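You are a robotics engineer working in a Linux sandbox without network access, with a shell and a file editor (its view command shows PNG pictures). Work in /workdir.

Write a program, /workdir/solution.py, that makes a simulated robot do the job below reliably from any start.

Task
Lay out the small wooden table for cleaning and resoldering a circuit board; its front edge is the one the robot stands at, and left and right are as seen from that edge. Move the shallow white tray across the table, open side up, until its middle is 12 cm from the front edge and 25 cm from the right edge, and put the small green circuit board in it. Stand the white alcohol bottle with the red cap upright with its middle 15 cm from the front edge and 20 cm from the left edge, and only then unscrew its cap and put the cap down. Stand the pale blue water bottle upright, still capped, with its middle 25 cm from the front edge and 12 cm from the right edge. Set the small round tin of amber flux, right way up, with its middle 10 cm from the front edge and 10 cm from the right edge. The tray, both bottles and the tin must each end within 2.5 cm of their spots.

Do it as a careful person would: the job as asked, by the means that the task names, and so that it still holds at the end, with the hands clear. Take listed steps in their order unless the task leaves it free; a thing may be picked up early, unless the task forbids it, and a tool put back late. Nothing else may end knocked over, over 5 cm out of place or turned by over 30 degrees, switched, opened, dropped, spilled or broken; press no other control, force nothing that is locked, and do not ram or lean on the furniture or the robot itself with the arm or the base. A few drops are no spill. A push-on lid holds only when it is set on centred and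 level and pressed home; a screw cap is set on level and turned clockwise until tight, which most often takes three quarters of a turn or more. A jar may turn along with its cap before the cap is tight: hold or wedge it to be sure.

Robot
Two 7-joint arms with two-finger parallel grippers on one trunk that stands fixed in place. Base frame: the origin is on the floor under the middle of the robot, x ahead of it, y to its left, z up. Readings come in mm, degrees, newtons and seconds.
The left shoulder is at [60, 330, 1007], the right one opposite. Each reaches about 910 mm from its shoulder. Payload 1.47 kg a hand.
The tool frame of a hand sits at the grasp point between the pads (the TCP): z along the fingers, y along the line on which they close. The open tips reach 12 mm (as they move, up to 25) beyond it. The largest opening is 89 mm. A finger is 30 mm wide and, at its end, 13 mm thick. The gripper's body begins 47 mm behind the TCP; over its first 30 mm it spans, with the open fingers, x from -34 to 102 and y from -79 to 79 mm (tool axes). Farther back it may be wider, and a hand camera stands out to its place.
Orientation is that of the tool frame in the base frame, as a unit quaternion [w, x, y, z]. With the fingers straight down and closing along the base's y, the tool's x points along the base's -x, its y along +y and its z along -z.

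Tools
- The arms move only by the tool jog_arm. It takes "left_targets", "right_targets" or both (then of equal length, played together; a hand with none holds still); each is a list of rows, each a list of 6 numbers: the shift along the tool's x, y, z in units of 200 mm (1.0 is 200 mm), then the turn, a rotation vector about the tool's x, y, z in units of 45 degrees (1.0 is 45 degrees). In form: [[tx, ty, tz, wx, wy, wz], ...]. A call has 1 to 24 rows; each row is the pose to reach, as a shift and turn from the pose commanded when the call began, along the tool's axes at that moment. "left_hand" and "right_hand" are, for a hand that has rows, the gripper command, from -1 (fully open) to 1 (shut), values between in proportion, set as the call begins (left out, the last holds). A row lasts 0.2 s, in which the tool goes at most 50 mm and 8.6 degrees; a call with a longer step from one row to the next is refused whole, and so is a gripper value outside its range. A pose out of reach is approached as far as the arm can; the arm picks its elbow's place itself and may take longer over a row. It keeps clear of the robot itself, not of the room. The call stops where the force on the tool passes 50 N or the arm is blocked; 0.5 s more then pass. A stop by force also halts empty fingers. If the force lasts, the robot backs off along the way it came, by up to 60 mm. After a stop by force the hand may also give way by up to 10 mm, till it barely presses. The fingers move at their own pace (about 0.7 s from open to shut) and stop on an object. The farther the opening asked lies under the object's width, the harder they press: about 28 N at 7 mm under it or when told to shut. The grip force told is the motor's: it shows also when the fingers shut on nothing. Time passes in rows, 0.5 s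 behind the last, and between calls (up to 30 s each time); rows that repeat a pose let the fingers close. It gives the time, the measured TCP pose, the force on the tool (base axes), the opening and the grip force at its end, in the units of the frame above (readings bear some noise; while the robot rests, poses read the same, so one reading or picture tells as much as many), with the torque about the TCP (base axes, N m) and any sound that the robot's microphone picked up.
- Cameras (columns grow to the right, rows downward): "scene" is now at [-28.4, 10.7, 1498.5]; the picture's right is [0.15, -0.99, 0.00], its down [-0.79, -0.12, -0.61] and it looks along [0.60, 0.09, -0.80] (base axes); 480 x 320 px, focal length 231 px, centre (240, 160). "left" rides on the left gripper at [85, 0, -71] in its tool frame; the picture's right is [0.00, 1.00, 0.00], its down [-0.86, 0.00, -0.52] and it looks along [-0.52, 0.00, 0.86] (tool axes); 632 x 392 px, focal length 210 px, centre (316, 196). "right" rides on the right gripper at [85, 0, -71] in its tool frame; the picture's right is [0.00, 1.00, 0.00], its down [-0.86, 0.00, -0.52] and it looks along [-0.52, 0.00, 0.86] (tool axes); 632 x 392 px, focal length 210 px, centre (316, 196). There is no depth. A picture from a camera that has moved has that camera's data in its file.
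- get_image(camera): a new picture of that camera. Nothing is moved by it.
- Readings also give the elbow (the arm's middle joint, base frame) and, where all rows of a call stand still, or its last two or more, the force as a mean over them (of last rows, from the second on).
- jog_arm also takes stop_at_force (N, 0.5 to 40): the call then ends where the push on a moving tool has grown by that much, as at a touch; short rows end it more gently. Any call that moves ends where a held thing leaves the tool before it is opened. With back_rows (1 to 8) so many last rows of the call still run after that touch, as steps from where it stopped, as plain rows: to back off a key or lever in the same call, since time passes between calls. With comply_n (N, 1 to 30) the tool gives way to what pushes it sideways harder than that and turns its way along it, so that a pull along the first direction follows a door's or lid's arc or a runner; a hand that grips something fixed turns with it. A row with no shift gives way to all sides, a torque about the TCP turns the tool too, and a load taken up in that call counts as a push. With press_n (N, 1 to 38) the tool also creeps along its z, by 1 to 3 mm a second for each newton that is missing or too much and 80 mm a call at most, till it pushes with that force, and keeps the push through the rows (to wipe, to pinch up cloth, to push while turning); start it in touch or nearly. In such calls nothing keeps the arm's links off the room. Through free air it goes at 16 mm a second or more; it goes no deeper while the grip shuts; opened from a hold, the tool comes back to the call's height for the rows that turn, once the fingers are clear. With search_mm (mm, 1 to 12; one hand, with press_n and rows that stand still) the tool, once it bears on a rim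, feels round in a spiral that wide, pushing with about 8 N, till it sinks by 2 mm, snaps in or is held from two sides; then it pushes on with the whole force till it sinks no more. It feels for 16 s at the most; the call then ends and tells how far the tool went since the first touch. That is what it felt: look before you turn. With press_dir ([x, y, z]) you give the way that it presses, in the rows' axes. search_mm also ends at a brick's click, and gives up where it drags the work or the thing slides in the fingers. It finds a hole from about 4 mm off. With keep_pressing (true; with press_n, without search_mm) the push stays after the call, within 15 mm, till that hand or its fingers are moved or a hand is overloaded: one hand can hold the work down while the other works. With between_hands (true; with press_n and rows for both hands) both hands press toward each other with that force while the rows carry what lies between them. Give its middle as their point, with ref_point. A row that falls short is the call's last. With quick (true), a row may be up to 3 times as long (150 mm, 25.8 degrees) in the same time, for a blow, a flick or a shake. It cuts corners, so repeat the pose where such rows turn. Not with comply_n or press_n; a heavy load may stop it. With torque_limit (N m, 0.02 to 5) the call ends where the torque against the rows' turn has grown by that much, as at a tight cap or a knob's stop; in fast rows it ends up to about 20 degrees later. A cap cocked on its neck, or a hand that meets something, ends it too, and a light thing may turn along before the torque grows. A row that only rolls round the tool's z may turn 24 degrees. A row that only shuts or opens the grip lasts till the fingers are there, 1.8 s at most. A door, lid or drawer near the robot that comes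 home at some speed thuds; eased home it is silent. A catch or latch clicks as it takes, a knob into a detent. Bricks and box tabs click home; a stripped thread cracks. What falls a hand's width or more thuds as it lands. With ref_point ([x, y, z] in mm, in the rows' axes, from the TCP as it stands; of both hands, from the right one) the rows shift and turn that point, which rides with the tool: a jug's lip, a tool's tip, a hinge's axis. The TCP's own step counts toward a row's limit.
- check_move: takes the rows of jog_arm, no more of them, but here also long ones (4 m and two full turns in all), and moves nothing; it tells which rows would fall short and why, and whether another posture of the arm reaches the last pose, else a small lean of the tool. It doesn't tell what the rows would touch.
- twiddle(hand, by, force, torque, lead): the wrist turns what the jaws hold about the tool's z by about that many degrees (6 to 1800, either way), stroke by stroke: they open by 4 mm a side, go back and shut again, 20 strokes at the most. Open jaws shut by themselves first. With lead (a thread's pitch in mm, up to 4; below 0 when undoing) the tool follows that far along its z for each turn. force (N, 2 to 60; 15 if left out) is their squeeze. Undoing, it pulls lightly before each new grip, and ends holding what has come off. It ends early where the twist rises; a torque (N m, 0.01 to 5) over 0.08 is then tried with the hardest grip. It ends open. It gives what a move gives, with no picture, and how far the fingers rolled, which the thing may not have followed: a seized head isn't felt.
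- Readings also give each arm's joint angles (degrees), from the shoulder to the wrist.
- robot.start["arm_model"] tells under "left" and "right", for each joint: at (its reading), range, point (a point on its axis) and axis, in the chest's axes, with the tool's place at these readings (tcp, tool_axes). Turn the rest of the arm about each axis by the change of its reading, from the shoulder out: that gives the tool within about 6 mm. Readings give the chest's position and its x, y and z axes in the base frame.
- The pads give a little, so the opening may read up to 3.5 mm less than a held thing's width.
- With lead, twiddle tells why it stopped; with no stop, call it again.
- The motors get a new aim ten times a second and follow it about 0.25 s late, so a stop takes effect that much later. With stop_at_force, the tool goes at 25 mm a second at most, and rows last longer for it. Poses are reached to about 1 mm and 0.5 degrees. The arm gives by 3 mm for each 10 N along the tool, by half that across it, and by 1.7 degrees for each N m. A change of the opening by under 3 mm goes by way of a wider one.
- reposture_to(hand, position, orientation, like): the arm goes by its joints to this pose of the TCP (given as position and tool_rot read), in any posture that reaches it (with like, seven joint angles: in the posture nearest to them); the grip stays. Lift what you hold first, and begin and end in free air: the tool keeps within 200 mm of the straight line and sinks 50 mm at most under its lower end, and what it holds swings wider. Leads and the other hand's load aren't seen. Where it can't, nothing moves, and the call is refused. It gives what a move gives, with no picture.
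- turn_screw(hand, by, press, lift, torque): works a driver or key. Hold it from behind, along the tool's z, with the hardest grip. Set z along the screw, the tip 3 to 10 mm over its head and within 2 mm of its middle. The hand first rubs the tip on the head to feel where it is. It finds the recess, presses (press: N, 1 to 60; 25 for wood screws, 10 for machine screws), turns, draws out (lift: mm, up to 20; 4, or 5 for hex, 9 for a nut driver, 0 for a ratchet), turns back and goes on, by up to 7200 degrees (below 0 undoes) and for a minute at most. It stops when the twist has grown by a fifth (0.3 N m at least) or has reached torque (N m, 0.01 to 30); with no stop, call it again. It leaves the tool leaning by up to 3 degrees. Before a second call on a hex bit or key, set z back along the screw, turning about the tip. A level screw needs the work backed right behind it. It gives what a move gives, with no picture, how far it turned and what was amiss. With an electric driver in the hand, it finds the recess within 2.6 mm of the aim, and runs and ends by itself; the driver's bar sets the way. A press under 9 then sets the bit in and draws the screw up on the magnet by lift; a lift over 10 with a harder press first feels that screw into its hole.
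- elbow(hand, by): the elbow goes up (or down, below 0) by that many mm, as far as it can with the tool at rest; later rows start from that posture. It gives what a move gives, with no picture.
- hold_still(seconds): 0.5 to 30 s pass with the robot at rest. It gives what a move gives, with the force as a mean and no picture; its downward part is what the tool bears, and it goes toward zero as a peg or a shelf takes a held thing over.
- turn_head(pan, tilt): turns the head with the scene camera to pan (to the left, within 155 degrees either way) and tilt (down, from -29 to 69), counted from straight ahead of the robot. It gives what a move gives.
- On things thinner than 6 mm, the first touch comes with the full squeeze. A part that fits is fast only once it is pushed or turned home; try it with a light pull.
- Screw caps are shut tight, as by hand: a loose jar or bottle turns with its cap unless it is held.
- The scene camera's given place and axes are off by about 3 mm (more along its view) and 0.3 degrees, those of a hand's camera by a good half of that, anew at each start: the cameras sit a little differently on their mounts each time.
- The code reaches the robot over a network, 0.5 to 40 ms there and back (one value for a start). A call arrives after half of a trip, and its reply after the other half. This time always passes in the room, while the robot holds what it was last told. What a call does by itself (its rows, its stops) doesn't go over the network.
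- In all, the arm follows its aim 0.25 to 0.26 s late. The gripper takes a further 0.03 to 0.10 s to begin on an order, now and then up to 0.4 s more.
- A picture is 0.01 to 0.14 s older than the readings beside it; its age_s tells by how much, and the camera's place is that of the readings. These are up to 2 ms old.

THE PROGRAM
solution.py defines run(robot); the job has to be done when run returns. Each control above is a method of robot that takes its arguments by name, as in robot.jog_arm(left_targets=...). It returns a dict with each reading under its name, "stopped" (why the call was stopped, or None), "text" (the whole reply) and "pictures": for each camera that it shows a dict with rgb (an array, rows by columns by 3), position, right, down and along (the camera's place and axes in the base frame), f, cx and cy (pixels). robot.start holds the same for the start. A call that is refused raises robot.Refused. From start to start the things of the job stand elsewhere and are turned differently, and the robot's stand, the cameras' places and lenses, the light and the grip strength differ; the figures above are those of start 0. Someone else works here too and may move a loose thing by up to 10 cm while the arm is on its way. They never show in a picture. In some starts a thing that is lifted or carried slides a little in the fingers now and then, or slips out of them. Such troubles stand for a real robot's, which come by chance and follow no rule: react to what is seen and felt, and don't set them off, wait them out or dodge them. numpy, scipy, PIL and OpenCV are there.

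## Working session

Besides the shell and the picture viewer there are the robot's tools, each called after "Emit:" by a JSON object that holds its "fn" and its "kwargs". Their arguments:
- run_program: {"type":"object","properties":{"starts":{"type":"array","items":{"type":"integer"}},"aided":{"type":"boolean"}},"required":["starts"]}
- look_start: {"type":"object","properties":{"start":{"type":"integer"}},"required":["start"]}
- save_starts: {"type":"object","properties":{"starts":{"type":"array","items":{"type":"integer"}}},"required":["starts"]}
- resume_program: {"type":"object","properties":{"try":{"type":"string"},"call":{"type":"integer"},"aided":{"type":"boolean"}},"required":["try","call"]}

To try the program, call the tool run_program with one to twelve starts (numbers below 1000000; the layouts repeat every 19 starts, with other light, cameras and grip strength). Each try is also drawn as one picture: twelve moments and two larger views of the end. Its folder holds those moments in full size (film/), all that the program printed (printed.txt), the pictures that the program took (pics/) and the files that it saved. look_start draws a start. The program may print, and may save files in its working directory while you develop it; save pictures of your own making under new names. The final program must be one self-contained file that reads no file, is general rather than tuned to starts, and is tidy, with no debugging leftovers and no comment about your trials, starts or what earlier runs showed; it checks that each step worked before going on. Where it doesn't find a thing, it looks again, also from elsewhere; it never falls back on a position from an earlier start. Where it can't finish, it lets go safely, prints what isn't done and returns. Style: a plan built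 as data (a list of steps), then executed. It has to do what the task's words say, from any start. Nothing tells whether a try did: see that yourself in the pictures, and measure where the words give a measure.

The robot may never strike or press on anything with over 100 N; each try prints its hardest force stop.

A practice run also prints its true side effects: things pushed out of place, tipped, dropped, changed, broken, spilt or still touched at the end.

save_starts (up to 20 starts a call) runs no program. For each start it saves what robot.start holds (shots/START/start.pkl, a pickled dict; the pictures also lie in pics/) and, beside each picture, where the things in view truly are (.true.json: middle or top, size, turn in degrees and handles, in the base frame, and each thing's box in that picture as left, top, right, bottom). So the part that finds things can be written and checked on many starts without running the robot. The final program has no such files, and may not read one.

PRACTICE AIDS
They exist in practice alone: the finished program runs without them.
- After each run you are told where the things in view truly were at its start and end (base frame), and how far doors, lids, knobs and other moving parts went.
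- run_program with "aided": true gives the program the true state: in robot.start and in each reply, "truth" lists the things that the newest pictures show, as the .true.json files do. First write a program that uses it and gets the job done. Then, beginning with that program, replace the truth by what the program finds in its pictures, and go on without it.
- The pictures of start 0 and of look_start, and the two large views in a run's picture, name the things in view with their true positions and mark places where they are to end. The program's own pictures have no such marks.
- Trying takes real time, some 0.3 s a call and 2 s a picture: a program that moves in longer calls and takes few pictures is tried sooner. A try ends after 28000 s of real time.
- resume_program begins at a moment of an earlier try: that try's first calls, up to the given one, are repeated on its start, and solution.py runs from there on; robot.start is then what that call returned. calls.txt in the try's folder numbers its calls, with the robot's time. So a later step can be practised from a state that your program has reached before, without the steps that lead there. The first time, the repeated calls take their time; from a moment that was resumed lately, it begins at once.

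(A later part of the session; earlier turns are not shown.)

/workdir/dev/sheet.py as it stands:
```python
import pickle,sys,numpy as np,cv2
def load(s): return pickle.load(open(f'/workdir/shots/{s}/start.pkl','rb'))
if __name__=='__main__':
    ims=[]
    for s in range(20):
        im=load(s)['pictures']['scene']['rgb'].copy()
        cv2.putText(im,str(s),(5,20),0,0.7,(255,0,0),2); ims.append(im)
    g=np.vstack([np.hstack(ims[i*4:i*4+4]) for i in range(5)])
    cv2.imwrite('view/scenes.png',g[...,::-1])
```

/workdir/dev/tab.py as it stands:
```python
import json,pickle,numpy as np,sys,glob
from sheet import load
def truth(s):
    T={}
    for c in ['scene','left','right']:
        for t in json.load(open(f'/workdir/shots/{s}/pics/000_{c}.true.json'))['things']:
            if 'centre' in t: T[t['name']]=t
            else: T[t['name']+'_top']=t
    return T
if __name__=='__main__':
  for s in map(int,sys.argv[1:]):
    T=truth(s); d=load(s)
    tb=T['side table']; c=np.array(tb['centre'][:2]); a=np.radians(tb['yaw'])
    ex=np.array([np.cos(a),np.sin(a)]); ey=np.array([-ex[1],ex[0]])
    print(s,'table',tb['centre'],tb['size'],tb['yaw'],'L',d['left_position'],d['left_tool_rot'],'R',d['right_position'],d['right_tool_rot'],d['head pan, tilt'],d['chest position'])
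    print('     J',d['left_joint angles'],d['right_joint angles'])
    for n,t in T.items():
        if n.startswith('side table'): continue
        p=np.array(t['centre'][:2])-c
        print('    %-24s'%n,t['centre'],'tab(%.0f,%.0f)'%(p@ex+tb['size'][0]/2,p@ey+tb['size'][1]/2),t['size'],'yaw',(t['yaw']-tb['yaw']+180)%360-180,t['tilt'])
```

```bash
cd /workdir && cat dev/parts/p6_job.py
```

```text
# ---------------------------------------------------------------- driving the robot

class Setback(Exception):
    """Something went otherwise than planned; the table has to be looked at anew."""


def quaternion(axes):
    x, y, z, w = Rotation.from_matrix(axes).as_quat()
    return [float(w), float(x), float(y), float(z)]


class Body:
    """The robot's controls and its newest readings."""

    def __init__(self, robot):
        self.robot, self.now = robot, robot.start
        self.arms = {side: Arm(robot.start, side) for side in SIDES}

    def call(self, control, **arguments):
        try:
            self.now = getattr(self.robot, control)(**arguments)
        except self.robot.Refused as refusal:
            raise Setback(f"{control} was refused: {refusal}") from refusal
        return self.now

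    def picture(self, camera):
        return self.robot.get_image(camera=camera)["pictures"][camera]

    def frame(self, side):
        w, x, y, z = self.now[f"{side}_tool_rot"]
        return np.array(self.now[f"{side}_position"], float), Rotation.from_quat([x, y, z, w]).as_matrix()

    def pose(self, side):
        position, axes = self.frame(side)
        azimuth = bearing(axes[:, 1]) + 90
        return np.array([*position, azimuth, np.degrees(np.arctan2(axes[:, 2] @ heading(azimuth), -axes[2, 2]))])

    def joints(self, side):
        return np.array(self.now[f"{side}_joint angles"], float)

    def opening(self, side):
        return float(np.clip(self.now[f"{side}_gripper_width"], 0, FULL_OPENING))

    def balls(self, side):
        links = self.arms[side].balls(self.joints(side), self.opening(side))
        hand = placed(hand_balls(self.opening(side)), *self.frame(side))
        return np.vstack([hand, links[len(hand):]])

    def is_holding(self, side, width):
        return abs(self.opening(side) - width) < 4.5 and self.now[f"{side}_grasp_force"] > 1.2

    def jog(self, side, corners, step, **options):
        """Goes along the corners; tells why it was stopped, if it was."""
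        poses = subdivide([facing(self.pose(side), corners[0][3]), *corners], step, 7)
        for first in range(0, len(poses), 24):
            position, axes = self.frame(side)
            some = poses[first:first + 24]
            turns = Rotation.from_matrix(axes.T @ tool_axes(some)).as_rotvec(degrees=True)
            rows = np.hstack([(some[:, :3] - position) @ axes / 200, turns / 45])
            stopped = self.call("jog_arm", **{f"{side}_targets": rows.tolist()}, **options)["stopped"]
            if stopped:
                return stopped
            if np.linalg.norm(self.frame(side)[0] - some[-1, :3]) > 20:
                raise Setback(f"the {side} arm fell short")
        return None

    def move(self, side, corners, step=35, precision=8.0):
        """Goes along the corners through free air, and makes up for what it ends off the last one."""
        for way in (corners, corners[-1:]):
            stopped = self.jog(side, way, step)
            if stopped:
                raise Setback(f"the {side} arm was {stopped}")
            if np.linalg.norm(self.frame(side)[0] - corners[-1][:3]) < precision:
                break

    def feel(self, side, pose, force=3):
        """Goes slowly to a pose; tells whether something stopped it on the way."""
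        return bool(self.jog(side, [pose], 20, stop_at_force=force))

    def grip(self, side, opening, rows=1, **options):
        command = float(np.clip(1 - 2 * opening / FULL_OPENING, -1, 1))
        self.call("jog_arm", **{f"{side}_targets": [[0.0] * 6] * rows, f"{side}_hand": command}, **options)

    def scrape(self, side, opening):
        """Closes the fingers while their tips slide on the table."""
        press = {"press_n": 4, "press_dir": (-UP @ self.frame(side)[1]).tolist()}
        self.call("jog_arm", **{f"{side}_targets": [[0.0] * 6] * 3}, **press)
        self.grip(side, opening, rows=5, **press)

    def swing(self, side, posture, pose=None, splits=2):
        """Goes by the joints to a posture, in halves if the whole way is refused."""
        position, axes = self.arms[side].forward(posture)[:2] if pose is None else (pose[:3], tool_axes(pose))
        try:
            stopped = self.call("reposture_to", hand=side, position=position.tolist(), orientation=quaternion(axes),
                                like=posture.tolist())["stopped"]
        except Setback:
            if not splits:
                raise
            self.swing(side, (self.joints(side) + posture) / 2, None, splits - 1)
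            self.swing(side, posture, pose, splits - 1)
        else:
            if stopped:
                raise Setback(f"the {side} arm was {stopped}")


# ---------------------------------------------------------------- doing the work

class Worker:
    """The skills that the steps of the plan are made of."""

    def __init__(self, robot, goals):
        self.body = Body(robot)
        self.goals = goals
        self.scene = Scene(self.find_table())
        self.planner = Planner(self.body.arms, self.scene)
        self.seen = set()

    # ---- looking

    def survey(self, names):
        """Looks over the table from one lookout after another until the things named are seen."""
        arms, seen = self.body.arms, set()
        sides = sorted(SIDES, key=lambda side: distance(arms[side].shoulder, self.spot("tray")))
        for side, swing in product(sides, (0, 18, -18)):
            self.visit(side, self.planner.lookout(side, swing))
            self.look(side, OTHER[side], "scene", overview=True)
            self.seen = seen = seen | self.seen
            if set(names) <= seen:
                return

    def sight(self, name, *cameras):
        """Looks, and makes sure that a thing is still about where the hand is headed."""
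        before = self.scene.places[name]
        self.look(*cameras)
        after = self.scene.places[name]
        if name not in self.seen or distance(before.xy, after.xy) > 25 or abs(before.yaw - after.yaw) > 20:
            raise Setback(f"the {name} is not where it was")

    def spot(self, name):
        return self.scene.table.to_base(self.goals[name])

    # ---- getting about

    def travel(self, side, posture, pose):
        body = self.body
        if np.abs(body.joints(side) - posture).max() < 4:
            return
        stops = self.planner.route(side, body.joints(side), posture, body.opening(side), body.balls(OTHER[side]))
        if stops is None:
            raise Setback(f"there is no free way for the {side} arm")
        for via in stops[:-1]:
            body.swing(side, via)
        body.swing(side, posture, pose)

    def rest(self, side):
        pose = self.planner.rest_pose(side)
        self.travel(side, self.body.arms[side].posture(pose), pose)

    def visit(self, side, pose):
        self.rest(OTHER[side])
        self.travel(side, self.body.arms[side].posture(pose), pose)

    def resting(self):
        """The balls of each arm at its rest."""
        return {side: arm.balls(arm.posture(self.planner.rest_pose(side)), FULL_OPENING)
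                for side, arm in self.body.arms.items()}

    # ---- taking and letting go

    def come_near(self, name, way):
        """Brings the open hand close to a thing, looking as it goes; gives the posture it will hold it in."""
        body, hold, side = self.body, way.hold, way.hold.side
        self.travel(side, way.posture, way.hover)
        body.grip(side, hold.opening)
        for cameras in ((side, OTHER[side], "scene"), (side,)):
            self.sight(name, *cameras)
            place = self.scene.places[name]
            joints = self.planner.reach(hold, place, body.joints(side), body.pose(side),
                                        self.scene.blocks(*self.scene.riders(name)), body.balls(OTHER[side]))
            if joints is None:
                raise Setback(f"there is no room to take the {name}")
            if len(cameras) > 1:
                body.move(side, [backed_off(hold.pose(place), STANDOFF)])
        return joints

    def close_in(self, name, hold):
        """Brings the open fingers round a thing, gently over the last stretch."""
        body, side, target = self.body, hold.side, hold.pose(self.scene.places[name])
        on_table = hold.grip.floor == 0
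        body.move(side, [backed_off(target, 45 if hold.grip is BY_THE_BODY else 22)], step=20, precision=2.5)
        touched = body.feel(side, backed_off(target, -8 if on_table else 0))
        if touched and body.pose(side)[2] - target[2] > 3 or np.linalg.norm((body.pose(side) - target)[:2]) > 6:
            self.planner.failed.append(hold)
            raise Setback(f"the fingers met something on their way to the {name}")

    def take(self, name, hold):
        self.close_in(name, hold)
        close = self.body.scrape if hold.grip.floor == 0 else self.body.grip
        close(hold.side, hold.width - hold.grip.squeeze)
        if not self.body.is_holding(hold.side, hold.width):
            self.planner.failed.append(hold)
            raise Setback(f"the fingers did not get the {name}")

    def bear(self, name, hold, corners, step):
        """Carries a thing along the corners, and makes sure that it is still held."""
        self.body.move(hold.side, corners, step, precision=3)
        if not self.body.is_holding(hold.side, hold.width):
            raise Setback(f"the {name} slipped out of the fingers")

    def let_go(self, name, hold):
        """Sets down whatever is held, opens the fingers and takes the hand up over the bottles."""
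        body, side = self.body, hold.side
        pose, standing = body.pose(side), hold.pose(Place(np.zeros(2)))[2]
        if body.is_holding(side, hold.width) and pose[2] > standing + 4:
            body.feel(side, raised(pose, standing - 5 - pose[2]))
        if body.opening(side) < hold.opening - 3:
            body.grip(side, hold.opening)
        pose, balls = body.pose(side), body.balls(side)
        if (balls[:, 2] - balls[:, 3])[:len(hand_balls(0))].min() > CEILING + 10:
            return
        way = self.planner.climb(side, body.joints(side), pose, hold.opening,
                                 self.scene.blocks(name, "tray", "board"), body.balls(OTHER[side]))
        back = backed_off(pose, STANDOFF)
        body.move(side, way[0] if way else [back, raised(back, max(CEILING + 60 - back[2], 0))], step=30)

    # ---- whole actions

    def transfer(self, name, way, goal):
        """Picks a thing up, carries it low over the table and sets it down at the goal."""
        body, scene, hold, side = self.body, self.scene, way.hold, way.hold.side
        self.rest(OTHER[side])
        try:
            joints = self.come_near(name, way)
            riders = scene.riders(name)
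            roads = self.planner.roadmap(name, hold, goal, riders)
            poses = self.planner.carry(name, hold, roads, goal, joints, riders, body.balls(OTHER[side]))
            if poses is None:
                self.planner.failed.append(hold)
                raise Setback(f"there is no free way for the {name}")
            self.take(name, hold)
            self.bear(name, hold, poses[:1], step=10)
            step = 16 if scene.kinds[name].is_tall else 24
            self.bear(name, hold, list(resample(poses, step - 1, 6.5)), step)
            yaw = 0.0 if scene.kinds[name].is_round else poses[-1][3] - hold.turn
            scene.places.update({rider: Place(goal.xy, yaw, hold.grip.lift) for rider in riders})
            self.line_up(name, hold, goal)
        finally:
            self.seen = set()
            self.let_go(name, hold)
            scene.places.update({rider: replace(place, lift=0.0) for rider, place in scene.places.items()})
        self.look(side, "scene")

    def line_up(self, name, hold, goal):
        """Sees how the thing sits in the fingers and brings it right over its goal, if that is still free."""
        scene = self.scene
        self.look(hold.side)
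        held, turn = scene.places[name], 0.0
        if goal.inside:
            goal = scene.places[goal.inside[0]]
            turn = wrap(goal.yaw - held.yaw, 90)
        if distance(held.xy, goal.xy) > 30:
            raise Setback(f"the {name} is not over its goal")
        if distance(held.xy, goal.xy) > 2.5 or abs(turn) > 3:
            self.bear(name, hold, [shifted(self.body.pose(hold.side), [*(goal.xy - held.xy), 0, turn])], step=10)
        scene.places[name] = Place(goal.xy, held.yaw + turn, held.lift)

    def unscrew(self, name, steadying, turning):
        """One hand steadies the bottle while the other takes its cap off and puts that down."""
        hold = turning.hold
        self.rest(hold.side)
        try:
            self.come_near(name, steadying)
            self.take(name, steadying.hold)
            try:
                self.come_near(name, turning)
                self.close_in(name, hold)
                self.twist_off(hold)
                self.scene.kinds[name] = OPEN_BOTTLE
                hold = replace(hold, grip=CAP_IN_HAND)
                self.put_cap_down(name, hold)
            finally:
                self.let_go("cap" if hold.grip is CAP_IN_HAND else name, hold)
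                self.rest(hold.side)
        finally:
            self.seen = set()
            self.let_go(name, steadying.hold)

    def twist_off(self, hold):
        body, side = self.body, hold.side
        for squeeze in (30, 45, 60):
            body.call("twiddle", hand=side, by=-720, force=squeeze, lead=-3, **({"torque": 2} if squeeze > 30 else {}))
            if body.is_holding(side, hold.width) and not body.feel(side, raised(body.pose(side), 25), force=6):
                return
        raise Setback("the cap did not come off")

    def put_cap_down(self, name, hold):
        body, scene, side = self.body, self.scene, hold.side
        scene.places["cap"] = scene.places[name]
        way = self.planner.cap_way(hold, body.joints(side), body.pose(side), self.spare_spots("cap"),
                                   body.balls(OTHER[side]))
        if way is None:
            raise Setback("there is no room for the cap")
        scene.places["cap"] = way[0]
        self.bear("cap", hold, way[1], step=30)

    def spare_spots(self, name, *keep_clear):
        """Free spots for a thing that leave every other thing's goal free, and the places given."""
        goals = [prism(self.spot(other), 3000, radius=KINDS[other].reach) for other in self.goals if other != name]
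        return self.planner.free_spots(name, goals + [prism(xy, 3000, radius=70) for xy in keep_clear])

    def set_aside(self, name, *keep_clear):
        """Moves a thing to a spare spot; tells whether there was a way to."""
        idle = self.resting()
        for spot in islice(self.spare_spots(name, *keep_clear), 8):
            way = self.planner.transfer(name, spot, idle, tries=8)
            if way:
                self.transfer(name, way, spot)
                return True
        return False

    def make_room(self, name, goal, is_possible):
        """Moves aside a thing without which the work on the one named is possible."""
        places, ends = self.scene.places, (self.scene.places[name].xy, goal)
        others = [other for other in places
                  if other not in self.scene.riders(name) and self.scene.kinds[other] is not OPEN_BOTTLE]
        others.sort(key=lambda other: min(distance(places[other].xy, end) for end in ends))
        return any(is_possible(self.scene.riders(other)) and self.set_aside(other, *ends) for other in others)

    def bring(self, name, goal):
        """Takes a thing to its goal or, where that can't be done at once, a step toward it."""
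        idle = self.resting()
        way = self.planner.transfer(name, goal, idle)
        if way:
            self.transfer(name, way, goal)
        elif not (self.make_room(name, goal.xy, lambda gone: self.planner.transfer(name, goal, idle, gone, tries=10))
                  or self.set_aside(name, self.scene.places[name].xy)):
            raise Setback(f"there is no way to move the {name}")

    def uncap(self, name):
        idle = self.resting()
        ways = self.planner.unscrewing(name, idle)
        if ways:
            self.unscrew(name, *ways)
        elif not self.make_room(name, self.scene.places[name].xy,
                                lambda gone: self.planner.unscrewing(name, idle, gone)):
            raise Setback(f"there is no way to hold the {name}")


# ---------------------------------------------------------------- the plan

@dataclass(frozen=True)
class SetOut:
    """A thing is to stand with its middle so far from the table's left and front edges."""
    name: str
    from_left: float
    from_front: float

    @property
    def things(self):
        return {self.name}

    def __str__(self):
        return f"set the {self.name} on its spot"

    def is_done(self, worker):
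        return distance(worker.scene.places[self.name].xy, worker.spot(self.name)) < 14

    def attempt(self, worker):
        worker.bring(self.name, Place(worker.spot(self.name)))


@dataclass(frozen=True)
class PutInTray:
    name: str

    @property
    def things(self):
        return {self.name, "tray"}

    def __str__(self):
        return f"put the {self.name} in the tray"

    def is_done(self, worker):
        return worker.scene.board_in_tray()

    def attempt(self, worker):
        worker.bring(self.name, replace(worker.scene.places["tray"], lift=TRAY_FLOOR, inside=("tray",)))


@dataclass(frozen=True)
class Uncap:
    name: str

    @property
    def things(self):
        return {self.name}

    def __str__(self):
        return f"unscrew the cap of the {self.name} and put it down"

    def is_done(self, worker):
        return worker.scene.kinds[self.name] is OPEN_BOTTLE

    def attempt(self, worker):
        worker.uncap(self.name)


PLAN = [
    SetOut("tray", from_left=TABLE_SIZE[0] - 250, from_front=120),
    PutInTray("board"),
    SetOut("alcohol bottle", from_left=200, from_front=150),
    Uncap("alcohol bottle"),
    SetOut("water bottle", from_left=TABLE_SIZE[0] - 120, from_front=250),
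    SetOut("tin", from_left=TABLE_SIZE[0] - 100, from_front=100),
]
ATTEMPTS = 8
ROUNDS = 3


def is_seen_done(worker, step):
    return step.things <= worker.seen and step.is_done(worker)


def carry_out(worker, step):
    """Works at a step until it is seen to be done; tells whether it is."""
    for attempts_left in range(ATTEMPTS, -1, -1):
        try:
            if not step.things <= worker.seen:
                worker.survey(step.things)
            if is_seen_done(worker, step) or not attempts_left or not step.things <= worker.seen:
                break
            step.attempt(worker)
        except Setback as setback:
            print(f"{step}: {setback}")
            worker.seen = set()
    return is_seen_done(worker, step)


def run(robot):
    left_to_do = PLAN
    try:
        worker = Worker(robot, {step.name: (step.from_left, step.from_front)
                                for step in PLAN if isinstance(step, SetOut)})
        things = set().union(*(step.things for step in PLAN))
        worker.survey(things)
        for _ in range(ROUNDS):
            went_through = all(carry_out(worker, step) for step in PLAN)
            worker.survey(things)
            left_to_do = [step for step in PLAN if not is_seen_done(worker, step)]
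            if not left_to_do or not went_through:
                break
        for side in SIDES:
            worker.rest(side)
    except Setback as setback:
        print(f"stopping: {setback}")
    for step in left_to_do:
        print(f"not done: {step}")
    if not left_to_do:
        print("the table is laid out")
```

```bash
cd /workdir && cat dev/hook_oracle.py dev/hook_trace.py dev/mock.py dev/build.py
```

```text
# ======== development hooks: truth instead of vision
import pickle, time
NAMES = {"parts tray": "tray", "bare logic board": "board", "flux tin": "tin", "alcohol bottle": "alcohol bottle",
         "distilled water bottle": "water bottle"}
LOG = []
def _find_table(self):
    t = [t for t in self.body.robot.start["truth"] if t["name"] == "side table" and "centre" in t][0]
    return Table(np.array(t["centre"][:2]), t["yaw"])
def _look(self, *cameras, overview=False):
    seen = set(); pics = {}; truths = {}
    for camera in cameras:
        r = self.body.robot.get_image(camera=camera)
        if r.get("pictures"): pics[camera] = r["pictures"][camera]
        truths[camera] = r["truth"]
        for t in r["truth"]:
            if "centre" not in t: continue
            name = NAMES.get(t["name"])
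            if t["name"] == "lid" and t["centre"][2] < TOP + 40: name = "cap"
            if not name: continue
            old = self.scene.places.get(name)
            yaw = 0.0 if KINDS[name].is_round else t["yaw"] if old is None else old.yaw + wrap(t["yaw"] - old.yaw, 180)
            self.scene.places[name] = Place(np.array(t["centre"][:2], float), yaw, old.lift if old else 0.0)
            seen.add(name)
    self.seen = seen
    if pics:
        for p in pics.values():
            p["png"] = cv2.imencode(".png", np.ascontiguousarray(p["rgb"]))[1]
        LOG.append(dict(pics={c: {k: v for k, v in p.items() if k != "rgb"} for c, p in pics.items()}, truth=truths, overview=overview,
                        now={k: v for k, v in self.body.now.items() if k not in ("pictures", "truth", "text", "arm_model")},
                        open=self.scene.kinds["alcohol bottle"] is OPEN_BOTTLE, lifts={n: p.lift for n, p in self.scene.places.items()}))
    if overview and not self.scene.clutter:
        T = self.scene.table
        self.scene.clutter = [prism(T.to_base((400, 490)), TOP + 40, (150, 25), 0, T.yaw)]
Worker.find_table, Worker.look = _find_table, _look


# ======== development hooks: tracing
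import time as _time, pickle as _pickle
np.set_printoptions(precision=1, suppress=True, linewidth=170)
_W = []
def _tab(p):
    if not _W or not hasattr(_W[0], "scene"): return np.round(p)
    T = _W[0].scene.table
    return np.round(np.r_[turned(p[:2] - T.middle, -T.yaw) + TABLE_SIZE / 2, p[2] - TOP, wrap(p[3] - T.yaw), p[4]], 1)
_call = Body.call
def _traced(self, control, **k):
    t0 = _time.time()
    side = k.get("hand") or ("left" if "left_targets" in k else "right")
    try:
        r = _call(self, control, **k)
    except Setback as e:
        print("   !!", control, side, e); raise
    opts = {a: (round(b, 2) if isinstance(b, float) else b) for a, b in k.items() if a in ("stop_at_force", "press_n", "left_hand", "right_hand", "force")}
    extra = [l for l in r["text"].split("\n") if not l.startswith(("left_", "right_", "chest", "head ", "t:"))]
    if control == "reposture_to": opts = "dq=%.1f" % np.abs(self.joints(side) - k["like"]).max()
    print("  %6.1f %-9s %s %s J%s w%.1f g%.1f F%s %s %s r%.1f" % (r["t"], control[:9], side[0].upper(), _tab(self.pose(side)), np.round(self.joints(side)).astype(int).tolist(),
          self.opening(side), r[side + "_grasp_force"], r[side + "_force"], opts or "", " | ".join(extra)[:330], _time.time() - t0))
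    return r
Body.call = _traced
def _wrap(cls, name):
    f = getattr(cls, name)
    def g(self, *a, **k):
        if not _W: _W.append(self)
        def show(x):
            if isinstance(x, Approach): h = x.hold; return "%s turn%.0f w%.0f lean%.0f shift%.0f" % (h.side, h.turn, h.width, h.lean, h.shift)
            if isinstance(x, Place): return str(_tab(np.r_[x.xy, TOP + x.lift, x.yaw, 0])[:4])
            return str(x)
        print(name.upper(), *[show(x) for x in a], "cpu %.1f" % _time.process_time())
        return f(self, *a, **k)
    setattr(cls, name, g)
for _n in ("transfer", "unscrew", "survey", "set_aside"): _wrap(Worker, _n)
_run = run
def run(robot):
    _W.clear()
    try:
        _run(robot)
    finally:
        if globals().get("LOG"):
            _pickle.dump(dict(log=LOG, start={k: v for k, v in robot.start.items()}), open("looks.pkl", "wb"))
"""kinematic mock of the robot, to try the planner"""
import sys,time,io,contextlib; sys.path.insert(0,'/workdir/dev')
import numpy as np
from build import source
from sheet import load
from tab import truth
G={}; exec(compile(source('oracle','trace'),'/workdir/view/built.py','exec'),G); open('/workdir/view/built.py','w').write(source('oracle','trace'))
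from scipy.spatial.transform import Rotation as Rot
class Refused(Exception): pass
W={'parts tray':[75],'bare logic board':[60,42],'flux tin':[50],'alcohol bottle':[35,69,26],'distilled water bottle':[35],'lid':[35]}
class Mock:
    Refused=Refused
    def __init__(s,n,things=None,table=None,mover=None):
        st=load(n); T=truth(n); s.arms={h:G['Arm'](st,h) for h in G['SIDES']}
        s.q={h:np.array(st[h+'_joint angles'],float) for h in G['SIDES']}; s.w={h:88.9 for h in s.q}; s.g={h:0 for h in s.q}; s.held={h:None for h in s.q}; s.t=0
        s.table=table or T['side table']; s.th={k:dict(c=np.array(T[k]['centre'],float),yaw=T[k]['yaw']) for k in W if k!='lid'} if things is None else things
        s.mover=mover
        s.start={**st,**s.reply(),'truth':s.truth()}; s.start['arm_model']=st['arm_model']
    def truth(s): return [s.table]+[dict(name=k,centre=list(v['c']),yaw=v['yaw']) for k,v in s.th.items()]
    def reply(s,stopped=None):
        r={'stopped':stopped,'text':'','t':s.t}
        for h in s.q:
            p,R=s.arms[h].forward(s.q[h])[:2]
            r.update({h+'_position':list(p),h+'_tool_rot':G['quaternion'](R),h+'_joint angles':list(s.q[h]),h+'_gripper_width':s.w[h],h+'_grasp_force':s.g[h],h+'_force':0})
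        return r
    def get_image(s,camera): return {'truth':s.truth()}
    def setq(s,h,q):
        p0,R0=s.arms[h].forward(s.q[h])[:2]; p,R=s.arms[h].forward(q)[:2]; s.q[h]=q
        for k in s.held[h] or []:
            t=s.th[k]; D=R@R0.T; t['c']=p+D@(t['c']-p0); t['yaw']+=np.degrees(np.arctan2(D[1,0],D[0,0]))
    def jog_arm(s,**k):
        h='left' if 'left_targets' in k else 'right'; rows=np.array(k[h+'_targets']); p,R=s.arms[h].forward(s.q[h])[:2]
        d=np.diff(np.vstack([np.zeros(6),rows]),axis=0)
        assert len(rows)<=24 and np.linalg.norm(d[:,:3],axis=1).max()*200<=50
        if h+'_hand' in k:
            w=(1-k[h+'_hand'])/2*88.9
            if w>s.w[h]: s.held[h]=None; s.g[h]=0; s.w[h]=w
            else:
                s.w[h]=w
                tip=p+R[:,2]*15
                for n,t in s.th.items():
                    ws=[x for x in W[n] if w<x<w+12.5]
                    if ws and np.hypot(*(t['c']-tip)[:2])<40 and (tip[2]>800)==('bottle' in n):
                        s.w[h]=ws[0]; s.g[h]=20; s.held[h]=[n]+(['bare logic board'] if n=='parts tray' and np.hypot(*(t['c']-s.th['bare logic board']['c'])[:2])<20 else [])
        last=np.zeros(6)
        for row in rows:
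            for f in (0.5,1):
                x=last+(row-last)*f; X=R@Rot.from_rotvec(x[3:]*45,degrees=True).as_matrix(); P=p+R@x[:3]*200
                q=s.arms[h].solve(s.q[h],P,X,20)
                if q is None: print('   MOCK: out of envelope'); return s.reply()
                s.setq(h,q)
            s.t+=max(0.2,np.linalg.norm((row-last)[:3])*200/25 if 'stop_at_force' in k else 0); last=row
        s.t+=0.5
        if s.mover: s.mover(s,h)
        return s.reply()
    def reposture_to(s,hand,position,orientation,like):
        s.t+=1+np.abs(s.q[hand]-like).max()/60; s.q[hand]=np.array(like)
        if s.mover: s.mover(s,hand)
        return s.reply()
    def twiddle(s,hand,**k):
        p,R=s.arms[hand].forward(s.q[hand])[:2]; q=s.q[hand]
        for a in range(0,171,10):
            q2=s.arms[hand].solve(q,p+[0,0,9*a/170],R@Rot.from_euler('z',-a,degrees=True).as_matrix(),20)
            if q2 is None: break
            q=q2
        s.q[hand]=q; s.th['lid']=dict(c=s.th['alcohol bottle']['c']+[0,0,90],yaw=0); s.held[hand]=['lid']; s.w[hand]=35; s.g[hand]=25; s.t+=30
        return s.reply()
def play(m,verbose=False):
    out=io.StringIO(); t=time.time()
    with contextlib.redirect_stdout(sys.stdout if verbose else out): G['run'](m)
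    return out.getvalue(),time.time()-t
if __name__=='__main__':
    v='-v' in sys.argv
    for n in [int(a) for a in sys.argv[1:] if a!='-v'] or range(19):
        m=Mock(n); o,t=play(m,v)
        print('== start',n,'sim %.0f s, cpu %.0f s, repostures %d'%(m.t,t,o.count('reposture')))
        for l in o.split('\n'):
            if l and not l.startswith(('  ','SURVEY')) or 'MOCK' in l: print('   ',l)
import sys,glob
def source(*hooks):
    s=''.join(open(f).read() for f in sorted(glob.glob('/workdir/dev/parts/p*.py')))
    return s+''.join(open(f'/workdir/dev/hook_{h}.py').read() for h in hooks)
if __name__=='__main__':
    open('/workdir/solution.py','w').write(source(*sys.argv[1:]))
```

```bash
cd /workdir && export OMP_NUM_THREADS=1 OPENBLAS_NUM_THREADS=1 && python3 dev/build.py oracle trace && (timeout 560 python3 dev/mock.py 0 1 2 3 4 5 6 7 8 9 > view/mockA.txt 2>&1 & timeout 560 python3 dev/mock.py 10 11 12 13 14 15 16 17 18 > view/mockB.txt 2>&1; wait) ; cat view/mockA.txt view/mockB.txt
```

```text
== start 0 sim 161 s, cpu 12 s, repostures 17
    TRANSFER tray right turn0 w75 lean0 shift0 [390. 120.   0.  45.] cpu 2.2
    TRANSFER board right turn90 w60 lean15 shift0 [389.9 119.9   3.   -0. ] cpu 4.9
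    TRANSFER alcohol bottle left turn345 w35 lean0 shift0 [200. 150.   0.  45.] cpu 6.2
    UNSCREW alcohol bottle right turn75 w69 lean85 shift0 left turn285 w35 lean0 shift0 cpu 6.8
    TRANSFER water bottle right turn15 w35 lean45 shift0 [520. 250.   0.  45.] cpu 8.8
    TRANSFER tin right turn0 w50 lean45 shift0 [540. 100.   0.  45.] cpu 11.6
    the table is laid out
== start 1 sim 169 s, cpu 10 s, repostures 19
    TRANSFER tray left turn0 w75 lean15 shift0 [390. 120.   0.  45.] cpu 13.8
    TRANSFER board right turn270 w60 lean15 shift0 [389.7 119.9   3.    0. ] cpu 16.0
    TRANSFER alcohol bottle left turn330 w35 lean0 shift0 [200. 150.   0.  45.] cpu 17.3
    UNSCREW alcohol bottle right turn60 w69 lean85 shift0 left turn285 w35 lean0 shift0 cpu 18.0
    TRANSFER water bottle right turn15 w35 lean45 shift0 [520. 250.   0.  45.] cpu 19.6
    TRANSFER tin right turn60 w50 lean0 shift0 [540. 100.   0.  45.] cpu 21.2
    the table is laid out
== start 2 sim 170 s, cpu 9 s, repostures 19
    TRANSFER tray left turn0 w75 lean15 shift0 [390. 120.   0.  45.] cpu 23.9
    TRANSFER board right turn90 w60 lean15 shift0 [389.7 120.    3.   -0. ] cpu 25.1
    TRANSFER alcohol bottle left turn345 w35 lean0 shift0 [200. 150.   0.  45.] cpu 26.0
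    UNSCREW alcohol bottle right turn75 w69 lean85 shift0 left turn285 w35 lean0 shift0 cpu 26.5
    TRANSFER water bottle right turn45 w35 lean45 shift0 [520. 250.   0.  45.] cpu 29.1
    TRANSFER tin right turn30 w50 lean15 shift0 [540. 100.   0.  45.] cpu 30.6
    the table is laid out
== start 3 sim 158 s, cpu 7 s, repostures 15
    TRANSFER tray right turn0 w75 lean0 shift0 [390. 120.   0.  45.] cpu 32.1
    TRANSFER board right turn270 w60 lean15 shift0 [389.9 119.9   3.   -0. ] cpu 33.2
    TRANSFER alcohol bottle left turn345 w35 lean0 shift0 [200. 150.   0.  45.] cpu 34.4
    UNSCREW alcohol bottle right turn30 w69 lean85 shift0 left turn285 w35 lean0 shift0 cpu 35.1
    TRANSFER water bottle right turn15 w35 lean45 shift0 [520. 250.   0.  45.] cpu 35.9
    TRANSFER tin right turn60 w50 lean15 shift0 [540. 100.   0.  45.] cpu 37.2
    the table is laid out
== start 4 sim 168 s, cpu 8 s, repostures 19
    TRANSFER tray left turn0 w75 lean15 shift0 [390. 120.   0.  45.] cpu 39.1
    TRANSFER board right turn270 w60 lean15 shift0 [389.7 119.9   3.    0. ] cpu 41.0
    TRANSFER alcohol bottle left turn345 w35 lean0 shift0 [200. 150.   0.  45.] cpu 41.9
    UNSCREW alcohol bottle right turn60 w69 lean85 shift0 left turn285 w35 lean0 shift0 cpu 42.3
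    TRANSFER water bottle right turn15 w35 lean60 shift0 [520. 250.   0.  45.] cpu 43.4
    TRANSFER tin right turn30 w50 lean15 shift0 [540. 100.   0.  45.] cpu 45.1
    the table is laid out
== start 5 sim 166 s, cpu 7 s, repostures 17
    TRANSFER tray right turn0 w75 lean0 shift0 [390. 120.   0.  45.] cpu 46.4
    TRANSFER board right turn270 w60 lean15 shift0 [389.9 119.9   3.   -0. ] cpu 47.4
    TRANSFER alcohol bottle left turn345 w35 lean0 shift0 [200. 150.   0.  45.] cpu 48.2
    UNSCREW alcohol bottle right turn75 w69 lean85 shift0 left turn285 w35 lean0 shift0 cpu 48.6
    TRANSFER water bottle right turn30 w35 lean45 shift0 [520. 250.   0.  45.] cpu 50.3
    TRANSFER tin right turn60 w50 lean0 shift0 [540. 100.   0.  45.] cpu 52.2
    the table is laid out
== start 6 sim 159 s, cpu 7 s, repostures 17
    TRANSFER tray right turn0 w75 lean0 shift0 [390. 120.   0.  45.] cpu 53.9
    TRANSFER board right turn90 w60 lean15 shift0 [389.9 119.9   3.   -0. ] cpu 55.3
    TRANSFER alcohol bottle left turn330 w35 lean0 shift0 [200. 150.   0.  45.] cpu 56.1
    UNSCREW alcohol bottle right turn75 w69 lean85 shift0 left turn285 w35 lean0 shift0 cpu 56.5
    TRANSFER water bottle right turn15 w35 lean45 shift0 [520. 250.   0.  45.] cpu 57.9
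    TRANSFER tin right turn60 w50 lean0 shift0 [540. 100.   0.  45.] cpu 58.9
    the table is laid out
== start 7 sim 170 s, cpu 7 s, repostures 18
    TRANSFER tray right turn0 w75 lean0 shift30 [390. 120.   0.  45.] cpu 60.2
    SET_ASIDE alcohol bottle [446. -92.] [ 629.2 -148.6] cpu 61.1
    TRANSFER alcohol bottle right turn30 w35 lean0 shift0 [220. 200.   0.  45.] cpu 61.4
    TRANSFER board right turn90 w60 lean15 shift0 [389.9 119.9   3.   -0. ] cpu 62.2
    TRANSFER alcohol bottle left turn330 w35 lean0 shift0 [200. 150.   0.  45.] cpu 63.0
    UNSCREW alcohol bottle right turn60 w69 lean85 shift0 left turn285 w35 lean0 shift0 cpu 63.4
    TRANSFER water bottle right turn15 w35 lean45 shift0 [520. 250.   0.  45.] cpu 64.5
    TRANSFER tin right turn30 w50 lean15 shift0 [540. 100.   0.  45.] cpu 65.8
    the table is laid out
== start 8 sim 161 s, cpu 6 s, repostures 18
    TRANSFER tray right turn0 w75 lean0 shift0 [390. 120.   0.  45.] cpu 67.2
    TRANSFER board right turn90 w60 lean15 shift0 [389.9 119.9   3.   -0. ] cpu 68.1
    TRANSFER alcohol bottle left turn345 w35 lean0 shift0 [200. 150.   0.  45.] cpu 68.9
    UNSCREW alcohol bottle right turn75 w69 lean85 shift0 left turn285 w35 lean0 shift0 cpu 69.3
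    TRANSFER water bottle right turn15 w35 lean60 shift0 [520. 250.   0.  45.] cpu 70.7
    TRANSFER tin right turn60 w50 lean0 shift0 [540. 100.   0.  45.] cpu 71.7
    the table is laid out
== start 9 sim 172 s, cpu 7 s, repostures 20
    TRANSFER tray left turn0 w75 lean0 shift0 [390. 120.   0.  45.] cpu 72.6
    TRANSFER board right turn180 w42 lean15 shift0 [389.7 119.9   3.    0. ] cpu 73.6
    TRANSFER alcohol bottle left turn0 w35 lean0 shift0 [200. 150.   0.  45.] cpu 74.4
    UNSCREW alcohol bottle right turn60 w69 lean85 shift0 left turn285 w35 lean0 shift0 cpu 74.9
    TRANSFER water bottle left turn345 w35 lean45 shift0 [520. 250.   0.  45.] cpu 75.8
    TRANSFER tin right turn75 w50 lean0 shift0 [540. 100.   0.  45.] cpu 78.2
    the table is laid out
== start 10 sim 169 s, cpu 12 s, repostures 19
    TRANSFER tray left turn0 w75 lean15 shift0 [390. 120.   0.  45.] cpu 3.6
    TRANSFER board right turn90 w60 lean15 shift0 [389.7 120.    3.   -0. ] cpu 5.8
    TRANSFER alcohol bottle left turn345 w35 lean0 shift0 [200. 150.   0.  45.] cpu 6.7
    UNSCREW alcohol bottle right turn75 w69 lean85 shift0 left turn285 w35 lean0 shift0 cpu 7.3
    TRANSFER water bottle right turn30 w35 lean45 shift0 [520. 250.   0.  45.] cpu 10.0
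    TRANSFER tin right turn60 w50 lean0 shift0 [540. 100.   0.  45.] cpu 11.8
    the table is laid out
== start 11 sim 162 s, cpu 10 s, repostures 18
    TRANSFER tray right turn0 w75 lean0 shift0 [390. 120.   0.  45.] cpu 13.9
    TRANSFER board right turn270 w60 lean15 shift0 [389.9 119.9   3.   -0. ] cpu 15.9
    TRANSFER alcohol bottle left turn345 w35 lean0 shift0 [200. 150.   0.  45.] cpu 17.3
    UNSCREW alcohol bottle right turn75 w69 lean85 shift0 left turn285 w35 lean0 shift0 cpu 18.1
    TRANSFER water bottle right turn15 w35 lean60 shift0 [520. 250.   0.  45.] cpu 20.9
    TRANSFER tin right turn30 w50 lean0 shift0 [540. 100.   0.  45.] cpu 22.4
    the table is laid out
== start 12 sim 170 s, cpu 10 s, repostures 17
    TRANSFER tray right turn180 w75 lean15 shift-30 [390. 120.   0.  45.] cpu 25.0
    TRANSFER board right turn270 w60 lean15 shift0 [390.  119.9   3.   -0. ] cpu 27.1
    TRANSFER alcohol bottle left turn345 w35 lean0 shift0 [200. 150.   0.  45.] cpu 28.1
    UNSCREW alcohol bottle right turn75 w69 lean85 shift0 left turn285 w35 lean0 shift0 cpu 28.5
    TRANSFER water bottle right turn45 w35 lean45 shift0 [520. 250.   0.  45.] cpu 31.1
    TRANSFER tin right turn60 w50 lean0 shift0 [540. 100.   0.  45.] cpu 32.4
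    the table is laid out
== start 13 sim 168 s, cpu 10 s, repostures 19
    TRANSFER tray left turn0 w75 lean15 shift-15 [390. 120.   0.  45.] cpu 37.5
    TRANSFER board right turn90 w60 lean15 shift0 [389.8 120.    3.    0. ] cpu 38.9
    TRANSFER alcohol bottle left turn345 w35 lean0 shift0 [200. 150.   0.  45.] cpu 39.8
    UNSCREW alcohol bottle right turn75 w69 lean85 shift0 left turn285 w35 lean0 shift0 cpu 40.2
    TRANSFER water bottle right turn30 w35 lean30 shift0 [520. 250.   0.  45.] cpu 41.7
    TRANSFER tin right turn75 w50 lean0 shift0 [540. 100.   0.  45.] cpu 42.7
    the table is laid out
== start 14 sim 162 s, cpu 6 s, repostures 17
    TRANSFER tray right turn0 w75 lean0 shift0 [390. 120.   0.  45.] cpu 44.2
    TRANSFER board right turn90 w60 lean15 shift0 [389.9 119.9   3.   -0. ] cpu 45.5
    TRANSFER alcohol bottle left turn345 w35 lean0 shift0 [200. 150.   0.  45.] cpu 46.3
    UNSCREW alcohol bottle right turn75 w69 lean85 shift0 left turn285 w35 lean0 shift0 cpu 46.7
    TRANSFER water bottle right turn30 w35 lean45 shift0 [520. 250.   0.  45.] cpu 48.1
    TRANSFER tin right turn60 w50 lean0 shift0 [540. 100.   0.  45.] cpu 48.7
    the table is laid out
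== start 15 sim 166 s, cpu 16 s, repostures 17
    TRANSFER tray right turn0 w75 lean0 shift0 [390. 120.   0.  90.] cpu 55.7
    TRANSFER board right turn270 w60 lean-15 shift0 [389.8 120.    3.    0. ] cpu 58.8
    TRANSFER alcohol bottle right turn15 w35 lean0 shift0 [200. 150.   0.  90.] cpu 59.6
    UNSCREW alcohol bottle left turn270 w69 lean85 shift0 right turn315 w35 lean0 shift0 cpu 60.7
    TRANSFER water bottle right turn315 w35 lean30 shift0 [520. 250.   0.  90.] cpu 61.8
    TRANSFER tin right turn15 w50 lean0 shift0 [540. 100.   0.  90.] cpu 64.4
    the table is laid out
== start 16 sim 162 s, cpu 9 s, repostures 17
    TRANSFER tray left turn0 w75 lean15 shift0 [390. 120.   0.  45.] cpu 67.2
    TRANSFER board left turn270 w60 lean-15 shift0 [389.7 119.9   3.   -0. ] cpu 68.6
    TRANSFER alcohol bottle left turn345 w35 lean0 shift0 [200. 150.   0.  45.] cpu 69.4
    UNSCREW alcohol bottle right turn75 w69 lean85 shift0 left turn285 w35 lean0 shift0 cpu 69.7
    TRANSFER water bottle right turn30 w35 lean30 shift0 [520. 250.   0.  45.] cpu 71.6
    TRANSFER tin right turn60 w50 lean15 shift0 [540. 100.   0.  45.] cpu 73.0
    the table is laid out
== start 17 sim 161 s, cpu 6 s, repostures 17
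    TRANSFER tray right turn0 w75 lean0 shift0 [390. 120.   0.  45.] cpu 73.9
    TRANSFER board right turn90 w60 lean15 shift0 [389.9 119.9   3.   -0. ] cpu 75.6
    TRANSFER alcohol bottle left turn330 w35 lean0 shift0 [200. 150.   0.  45.] cpu 76.4
    UNSCREW alcohol bottle right turn60 w69 lean85 shift0 left turn285 w35 lean0 shift0 cpu 76.8
    TRANSFER water bottle right turn15 w35 lean60 shift0 [520. 250.   0.  45.] cpu 77.8
    TRANSFER tin right turn30 w50 lean15 shift0 [540. 100.   0.  45.] cpu 79.2
    the table is laid out
== start 18 sim 167 s, cpu 5 s, repostures 18
    TRANSFER tray left turn0 w75 lean15 shift0 [390. 120.   0.  45.] cpu 80.6
    TRANSFER board left turn0 w42 lean-15 shift0 [389.8 119.9   3.    0. ] cpu 81.5
    TRANSFER alcohol bottle left turn345 w35 lean0 shift0 [200. 150.   0.  45.] cpu 82.4
    UNSCREW alcohol bottle right turn30 w69 lean85 shift0 left turn285 w35 lean0 shift0 cpu 82.8
    TRANSFER water bottle left turn345 w35 lean60 shift0 [520. 250.   0.  45.] cpu 83.3
    TRANSFER tin right turn60 w50 lean15 shift0 [540. 100.   0.  45.] cpu 84.4
    the table is laid out
```

Emit:
{"fn": "run_program", "kwargs": {"starts": [0,15], "aided": true}}

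```text
start 0: the program ran to its end; ended at 192 s after 140 calls; force stops 0; side effects: none; picture: runs/012_start0/film.png
truly, at the start (base frame, mm): parts tray middle [551.0, 25.0, 768.0], turned -45.0 degrees; side table top [629.0, -177.0, 760.0], turned -45.0 degrees; bare logic board middle [466.0, -37.0, 761.0], turned -132.0 degrees; alcohol bottle middle [424.0, 212.0, 846.0], turned -45.0 degrees; side table middle [658.0, 50.0, 380.0], turned -45.0 degrees; distilled water bottle middle [819.0, -31.0, 846.0], turned 63.0 degrees; flux tin middle [407.0, -3.0, 767.0], turned 176.0 degrees; lid middle [424.0, 212.0, 927.0], turned -45.0 degrees
truly, at the end (base frame, mm): parts tray middle [594.0, -112.0, 768.0], turned -45.0 degrees; side table top [629.0, -177.0, 760.0], turned -45.0 degrees; bare logic board middle [595.0, -113.0, 765.0], turned -45.0 degrees; alcohol bottle middle [482.0, 44.0, 846.0], turned -60.0 degrees; side table middle [658.0, 50.0, 380.0], turned -45.0 degrees; distilled water bottle middle [778.0, -111.0, 846.0], turned 63.0 degrees; flux tin middle [687.0, -234.0, 767.0], turned 177.0 degrees
the tool's z of: [80.0, -280.0] r1.5
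   169.0 jog_arm   R [144.6  31.   71.4  45.   45. ] J[61, 4, -2, 145, -84, 38, 133] w71.4 g0.1 F[-0.1, -0.9, -0.6]  right joints allow a turn about the tool's z of: [40.0, -300.0] r3.2
   170.4 jog_arm   R [165.8  49.6  44.2  45.2  44.9] J[64, 11, -9, 141, -92, 34, 139] w71.4 g0.1 F[-0.2, 0.2, 0.2]  right joints allow a turn about the tool's z of: [30.0, -310.0] r2.0
   171.8 jog_arm   R [175.5  60.9  28.1  44.8  45. ] J[63, 15, -9, 138, -95, 33, 141] w71.4 g0.1 F[0.4, 0.4, -0.1] {'stop_at_force': 3} right joints allow a turn about the tool's z of: [30.0, -310.0] r2.3
   172.9 jog_arm   R [174.8  60.   27.9  44.8  45. ] J[63, 15, -9, 138, -95, 33, 141] w49.8 g27.9 F[0.1, 0.4, 0.1] {'right_hand': 0.15} right joints allow a turn about the tool's z of: [30.0, -310.0] r1.9
   174.0 jog_arm   R [175.5  61.   54.4  44.8  44.9] J[62, 10, -9, 140, -91, 33, 135] w49.8 g27.9 F[0.1, -0.7, 0.0]  right joints allow a turn about the tool's z of: [40.0, -310.0] r2.2
   178.3 jog_arm   R [535.3  97.4  54.4  45.1  45. ] J[16, 33, -11, 103, -141, 0, 150] w49.8 g28.2 F[-0.1, 0.4, -0.7]  right joints allow a turn about the tool's z of: [120.0, -360.0] r8.6
   179.1 jog_arm   R [536.1  94.3  54.8  45.1  45. ] J[16, 33, -11, 104, -142, 1, 150] w49.8 g28.0 F[0.0, 0.6, -1.1]  right joints allow a turn about the tool's z of: [120.0, -360.0] r1.3
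   181.1 jog_arm   R [536.8  94.7  28.   45.3  45. ] J[8, 35, -2, 104, -143, 5, 148] w49.8 g28.1 F[-0.7, -0.1, 0.8] {'stop_at_force': 3} right joints allow a turn about the tool's z of: [120.0, -360.0] | stopped in row 2 (right hand): the force on the tool changed by as much as was asked; the commanded pose now lies on the row's line, as far along as the tool got r3.9
   182.0 jog_arm   R [536.8  94.7  28.   45.3  45. ] J[8, 35, -2, 104, -143, 5, 148] w72.0 g0.0 F[0.2, 0.6, 0.4] {'right_hand': -0.62} right joints allow a turn about the tool's z of: [120.0, -360.0] r1.6
   185.2 jog_arm   R [506.9  63.6 247.5  45.3  45. ] J[70, 34, -84, 104, -117, -36, 140] w72.0 g0.0 F[0.7, 0.8, 0.1]  right joints allow a turn about the tool's z of: [40.0, -360.0] r4.2
SURVEY {'water bottle', 'alcohol bottle', 'tray', 'tin', 'board'} cpu 14.3
   188.7 reposture R [296.2 174.2 379.7  77.5  34.9] J[46, -2, -13, 105, 0, 42, 0] w71.9 g0.0 F[0.1, 0.4, -0.4] dq=13.4  r4.4
   192.1 reposture R [ 471.3 -285.9  400.2   67.6   35.1] J[-45, -43, 0, 131, 33, 79, -70] w71.8 g0.1 F[0.3, 0.6, -0.5] dq=1.4  r4.8
the table is laid out

start 15: the program ran to its end; ended at 206 s after 156 calls; force stops 0; side effects: none; picture: runs/012_start15/film.png
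truly, at the start (base frame, mm): parts tray middle [623.0, -385.0, 768.0], turned -90.0 degrees; side table top [320.0, -570.0, 760.0], turned -90.0 degrees; bare logic board middle [306.0, -394.0, 761.0], turned 12.0 degrees; alcohol bottle middle [529.0, -258.0, 846.0], turned -167.0 degrees; side table middle [500.0, -430.0, 380.0], turned -90.0 degrees; distilled water bottle middle [593.0, -708.0, 846.0], turned 22.0 degrees; flux tin middle [517.0, -176.0, 767.0], turned -100.0 degrees; lid middle [529.0, -258.0, 927.0], turned -167.0 degrees; lid middle [593.0, -708.0, 927.0], turned 22.0 degrees
truly, at the end (base frame, mm): parts tray middle [340.0, -500.0, 768.0], turned -90.0 degrees; side table top [320.0, -570.0, 760.0], turned -90.0 degrees; bare logic board middle [340.0, -498.0, 765.0], turned 90.0 degrees; alcohol bottle middle [376.0, -307.0, 846.0], turned -174.0 degrees; side table middle [500.0, -430.0, 380.0], turned -90.0 degrees; distilled water bottle middle [470.0, -628.0, 846.0], turned 21.0 degrees; flux tin middle [321.0, -650.0, 767.0], turned -156.0 degrees; lid middle [470.0, -628.0, 927.0], turned 21.0 degrees; lid middle [376.0, -307.0, 930.0], turned -86.0 degrees
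 allow a turn about the tool's z of: [170.0, -180.0] r1.3
   184.0 jog_arm   R [ 66.2 297.1  83.9 104.9   0. ] J[7, 12, 12, 124, -3, 44, 6] w72.2 g0.1 F[-0.1, -0.5, 0.3]  right joints allow a turn about the tool's z of: [170.0, -220.0] r2.2
   185.5 jog_arm   R [ 66.5 296.3  48.9 104.9   0. ] J[8, 16, 11, 125, -5, 39, 7] w72.2 g0.1 F[0.6, 0.8, -0.3]  right joints allow a turn about the tool's z of: [180.0, -220.0] r2.1
   187.0 jog_arm   R [ 66.2 297.4  25.8 104.9   0.1] J[8, 19, 10, 126, -6, 35, 8] w72.2 g0.1 F[-0.8, -0.5, -0.6] {'stop_at_force': 3} right joints allow a turn about the tool's z of: [210.0, -220.0] r2.0
   188.1 jog_arm   R [ 66.2 297.4  25.6 104.9   0.1] J[8, 19, 10, 126, -6, 35, 8] w49.6 g28.2 F[0.3, 0.1, -0.5] {'right_hand': 0.15} right joints allow a turn about the tool's z of: [210.0, -220.0] r2.1
   189.2 jog_arm   R [ 64.6 298.3  51.9 105.5  -0.1] J[8, 16, 11, 124, -5, 40, 7] w49.6 g28.1 F[-0.2, 0.2, 0.0]  right joints allow a turn about the tool's z of: [180.0, -220.0] r2.3
   194.5 jog_arm   R [377.8 216.3  50.7 -23.8  -0.2] J[-8, 4, -15, 141, 2, 35, 89] w49.6 g27.5 F[-0.1, -0.7, -1.0]  right joints allow a turn about the tool's z of: [80.0, -260.0] r11.0
   197.4 jog_arm   R [541.8  99.7  51.1  45.    0.4] J[-26, 5, -25, 140, 4, 34, -8] w49.6 g28.1 F[0.3, 0.2, -1.1]  right joints allow a turn about the tool's z of: [220.0, -170.0] r6.2
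   199.5 jog_arm   R [540.8 101.1  25.7  44.8   0.3] J[-27, 10, -23, 141, 8, 30, -12] w49.4 g27.7 F[-0.1, -0.5, 0.0] {'stop_at_force': 3} right joints allow a turn about the tool's z of: [220.0, -170.0] | stopped in row 2 (right hand): the force on the tool changed by as much as was asked; the commanded pose now lies on the row's line, as far along as the tool got r4.2
   200.4 jog_arm   R [541.  101.1  26.6  44.8   0.3] J[-27, 9, -23, 141, 8, 30, -12] w72.3 g0.0 F[1.0, 0.0, -0.4] {'right_hand': -0.62} right joints allow a turn about the tool's z of: [220.0, -170.0] r1.2
   202.5 jog_arm   R [541.1 100.5 225.   45.    0.3] J[-26, -13, -23, 126, -6, 65, -1] w72.3 g0.1 F[0.4, 0.8, 0.1]  right joints allow a turn about the tool's z of: [180.0, -180.0] r2.3
SURVEY {'tin', 'board', 'water bottle', 'alcohol bottle', 'tray'} cpu 23.7
   203.9 reposture R [308.4 229.9 379.6  77.   35. ] J[-13, -41, 0, 138, 0, 48, 1] w72.3 g0.1 F[-0.7, 0.5, -0.5] dq=0.6  r1.5
   206.1 reposture R [525.7 -35.6 400.3  67.2  34.9] J[-84, -43, -3, 131, 29, 77, -67] w72.3 g0.1 F[0.4, -0.2, 0.8] dq=4.8  r2.6
the table is laid out
```

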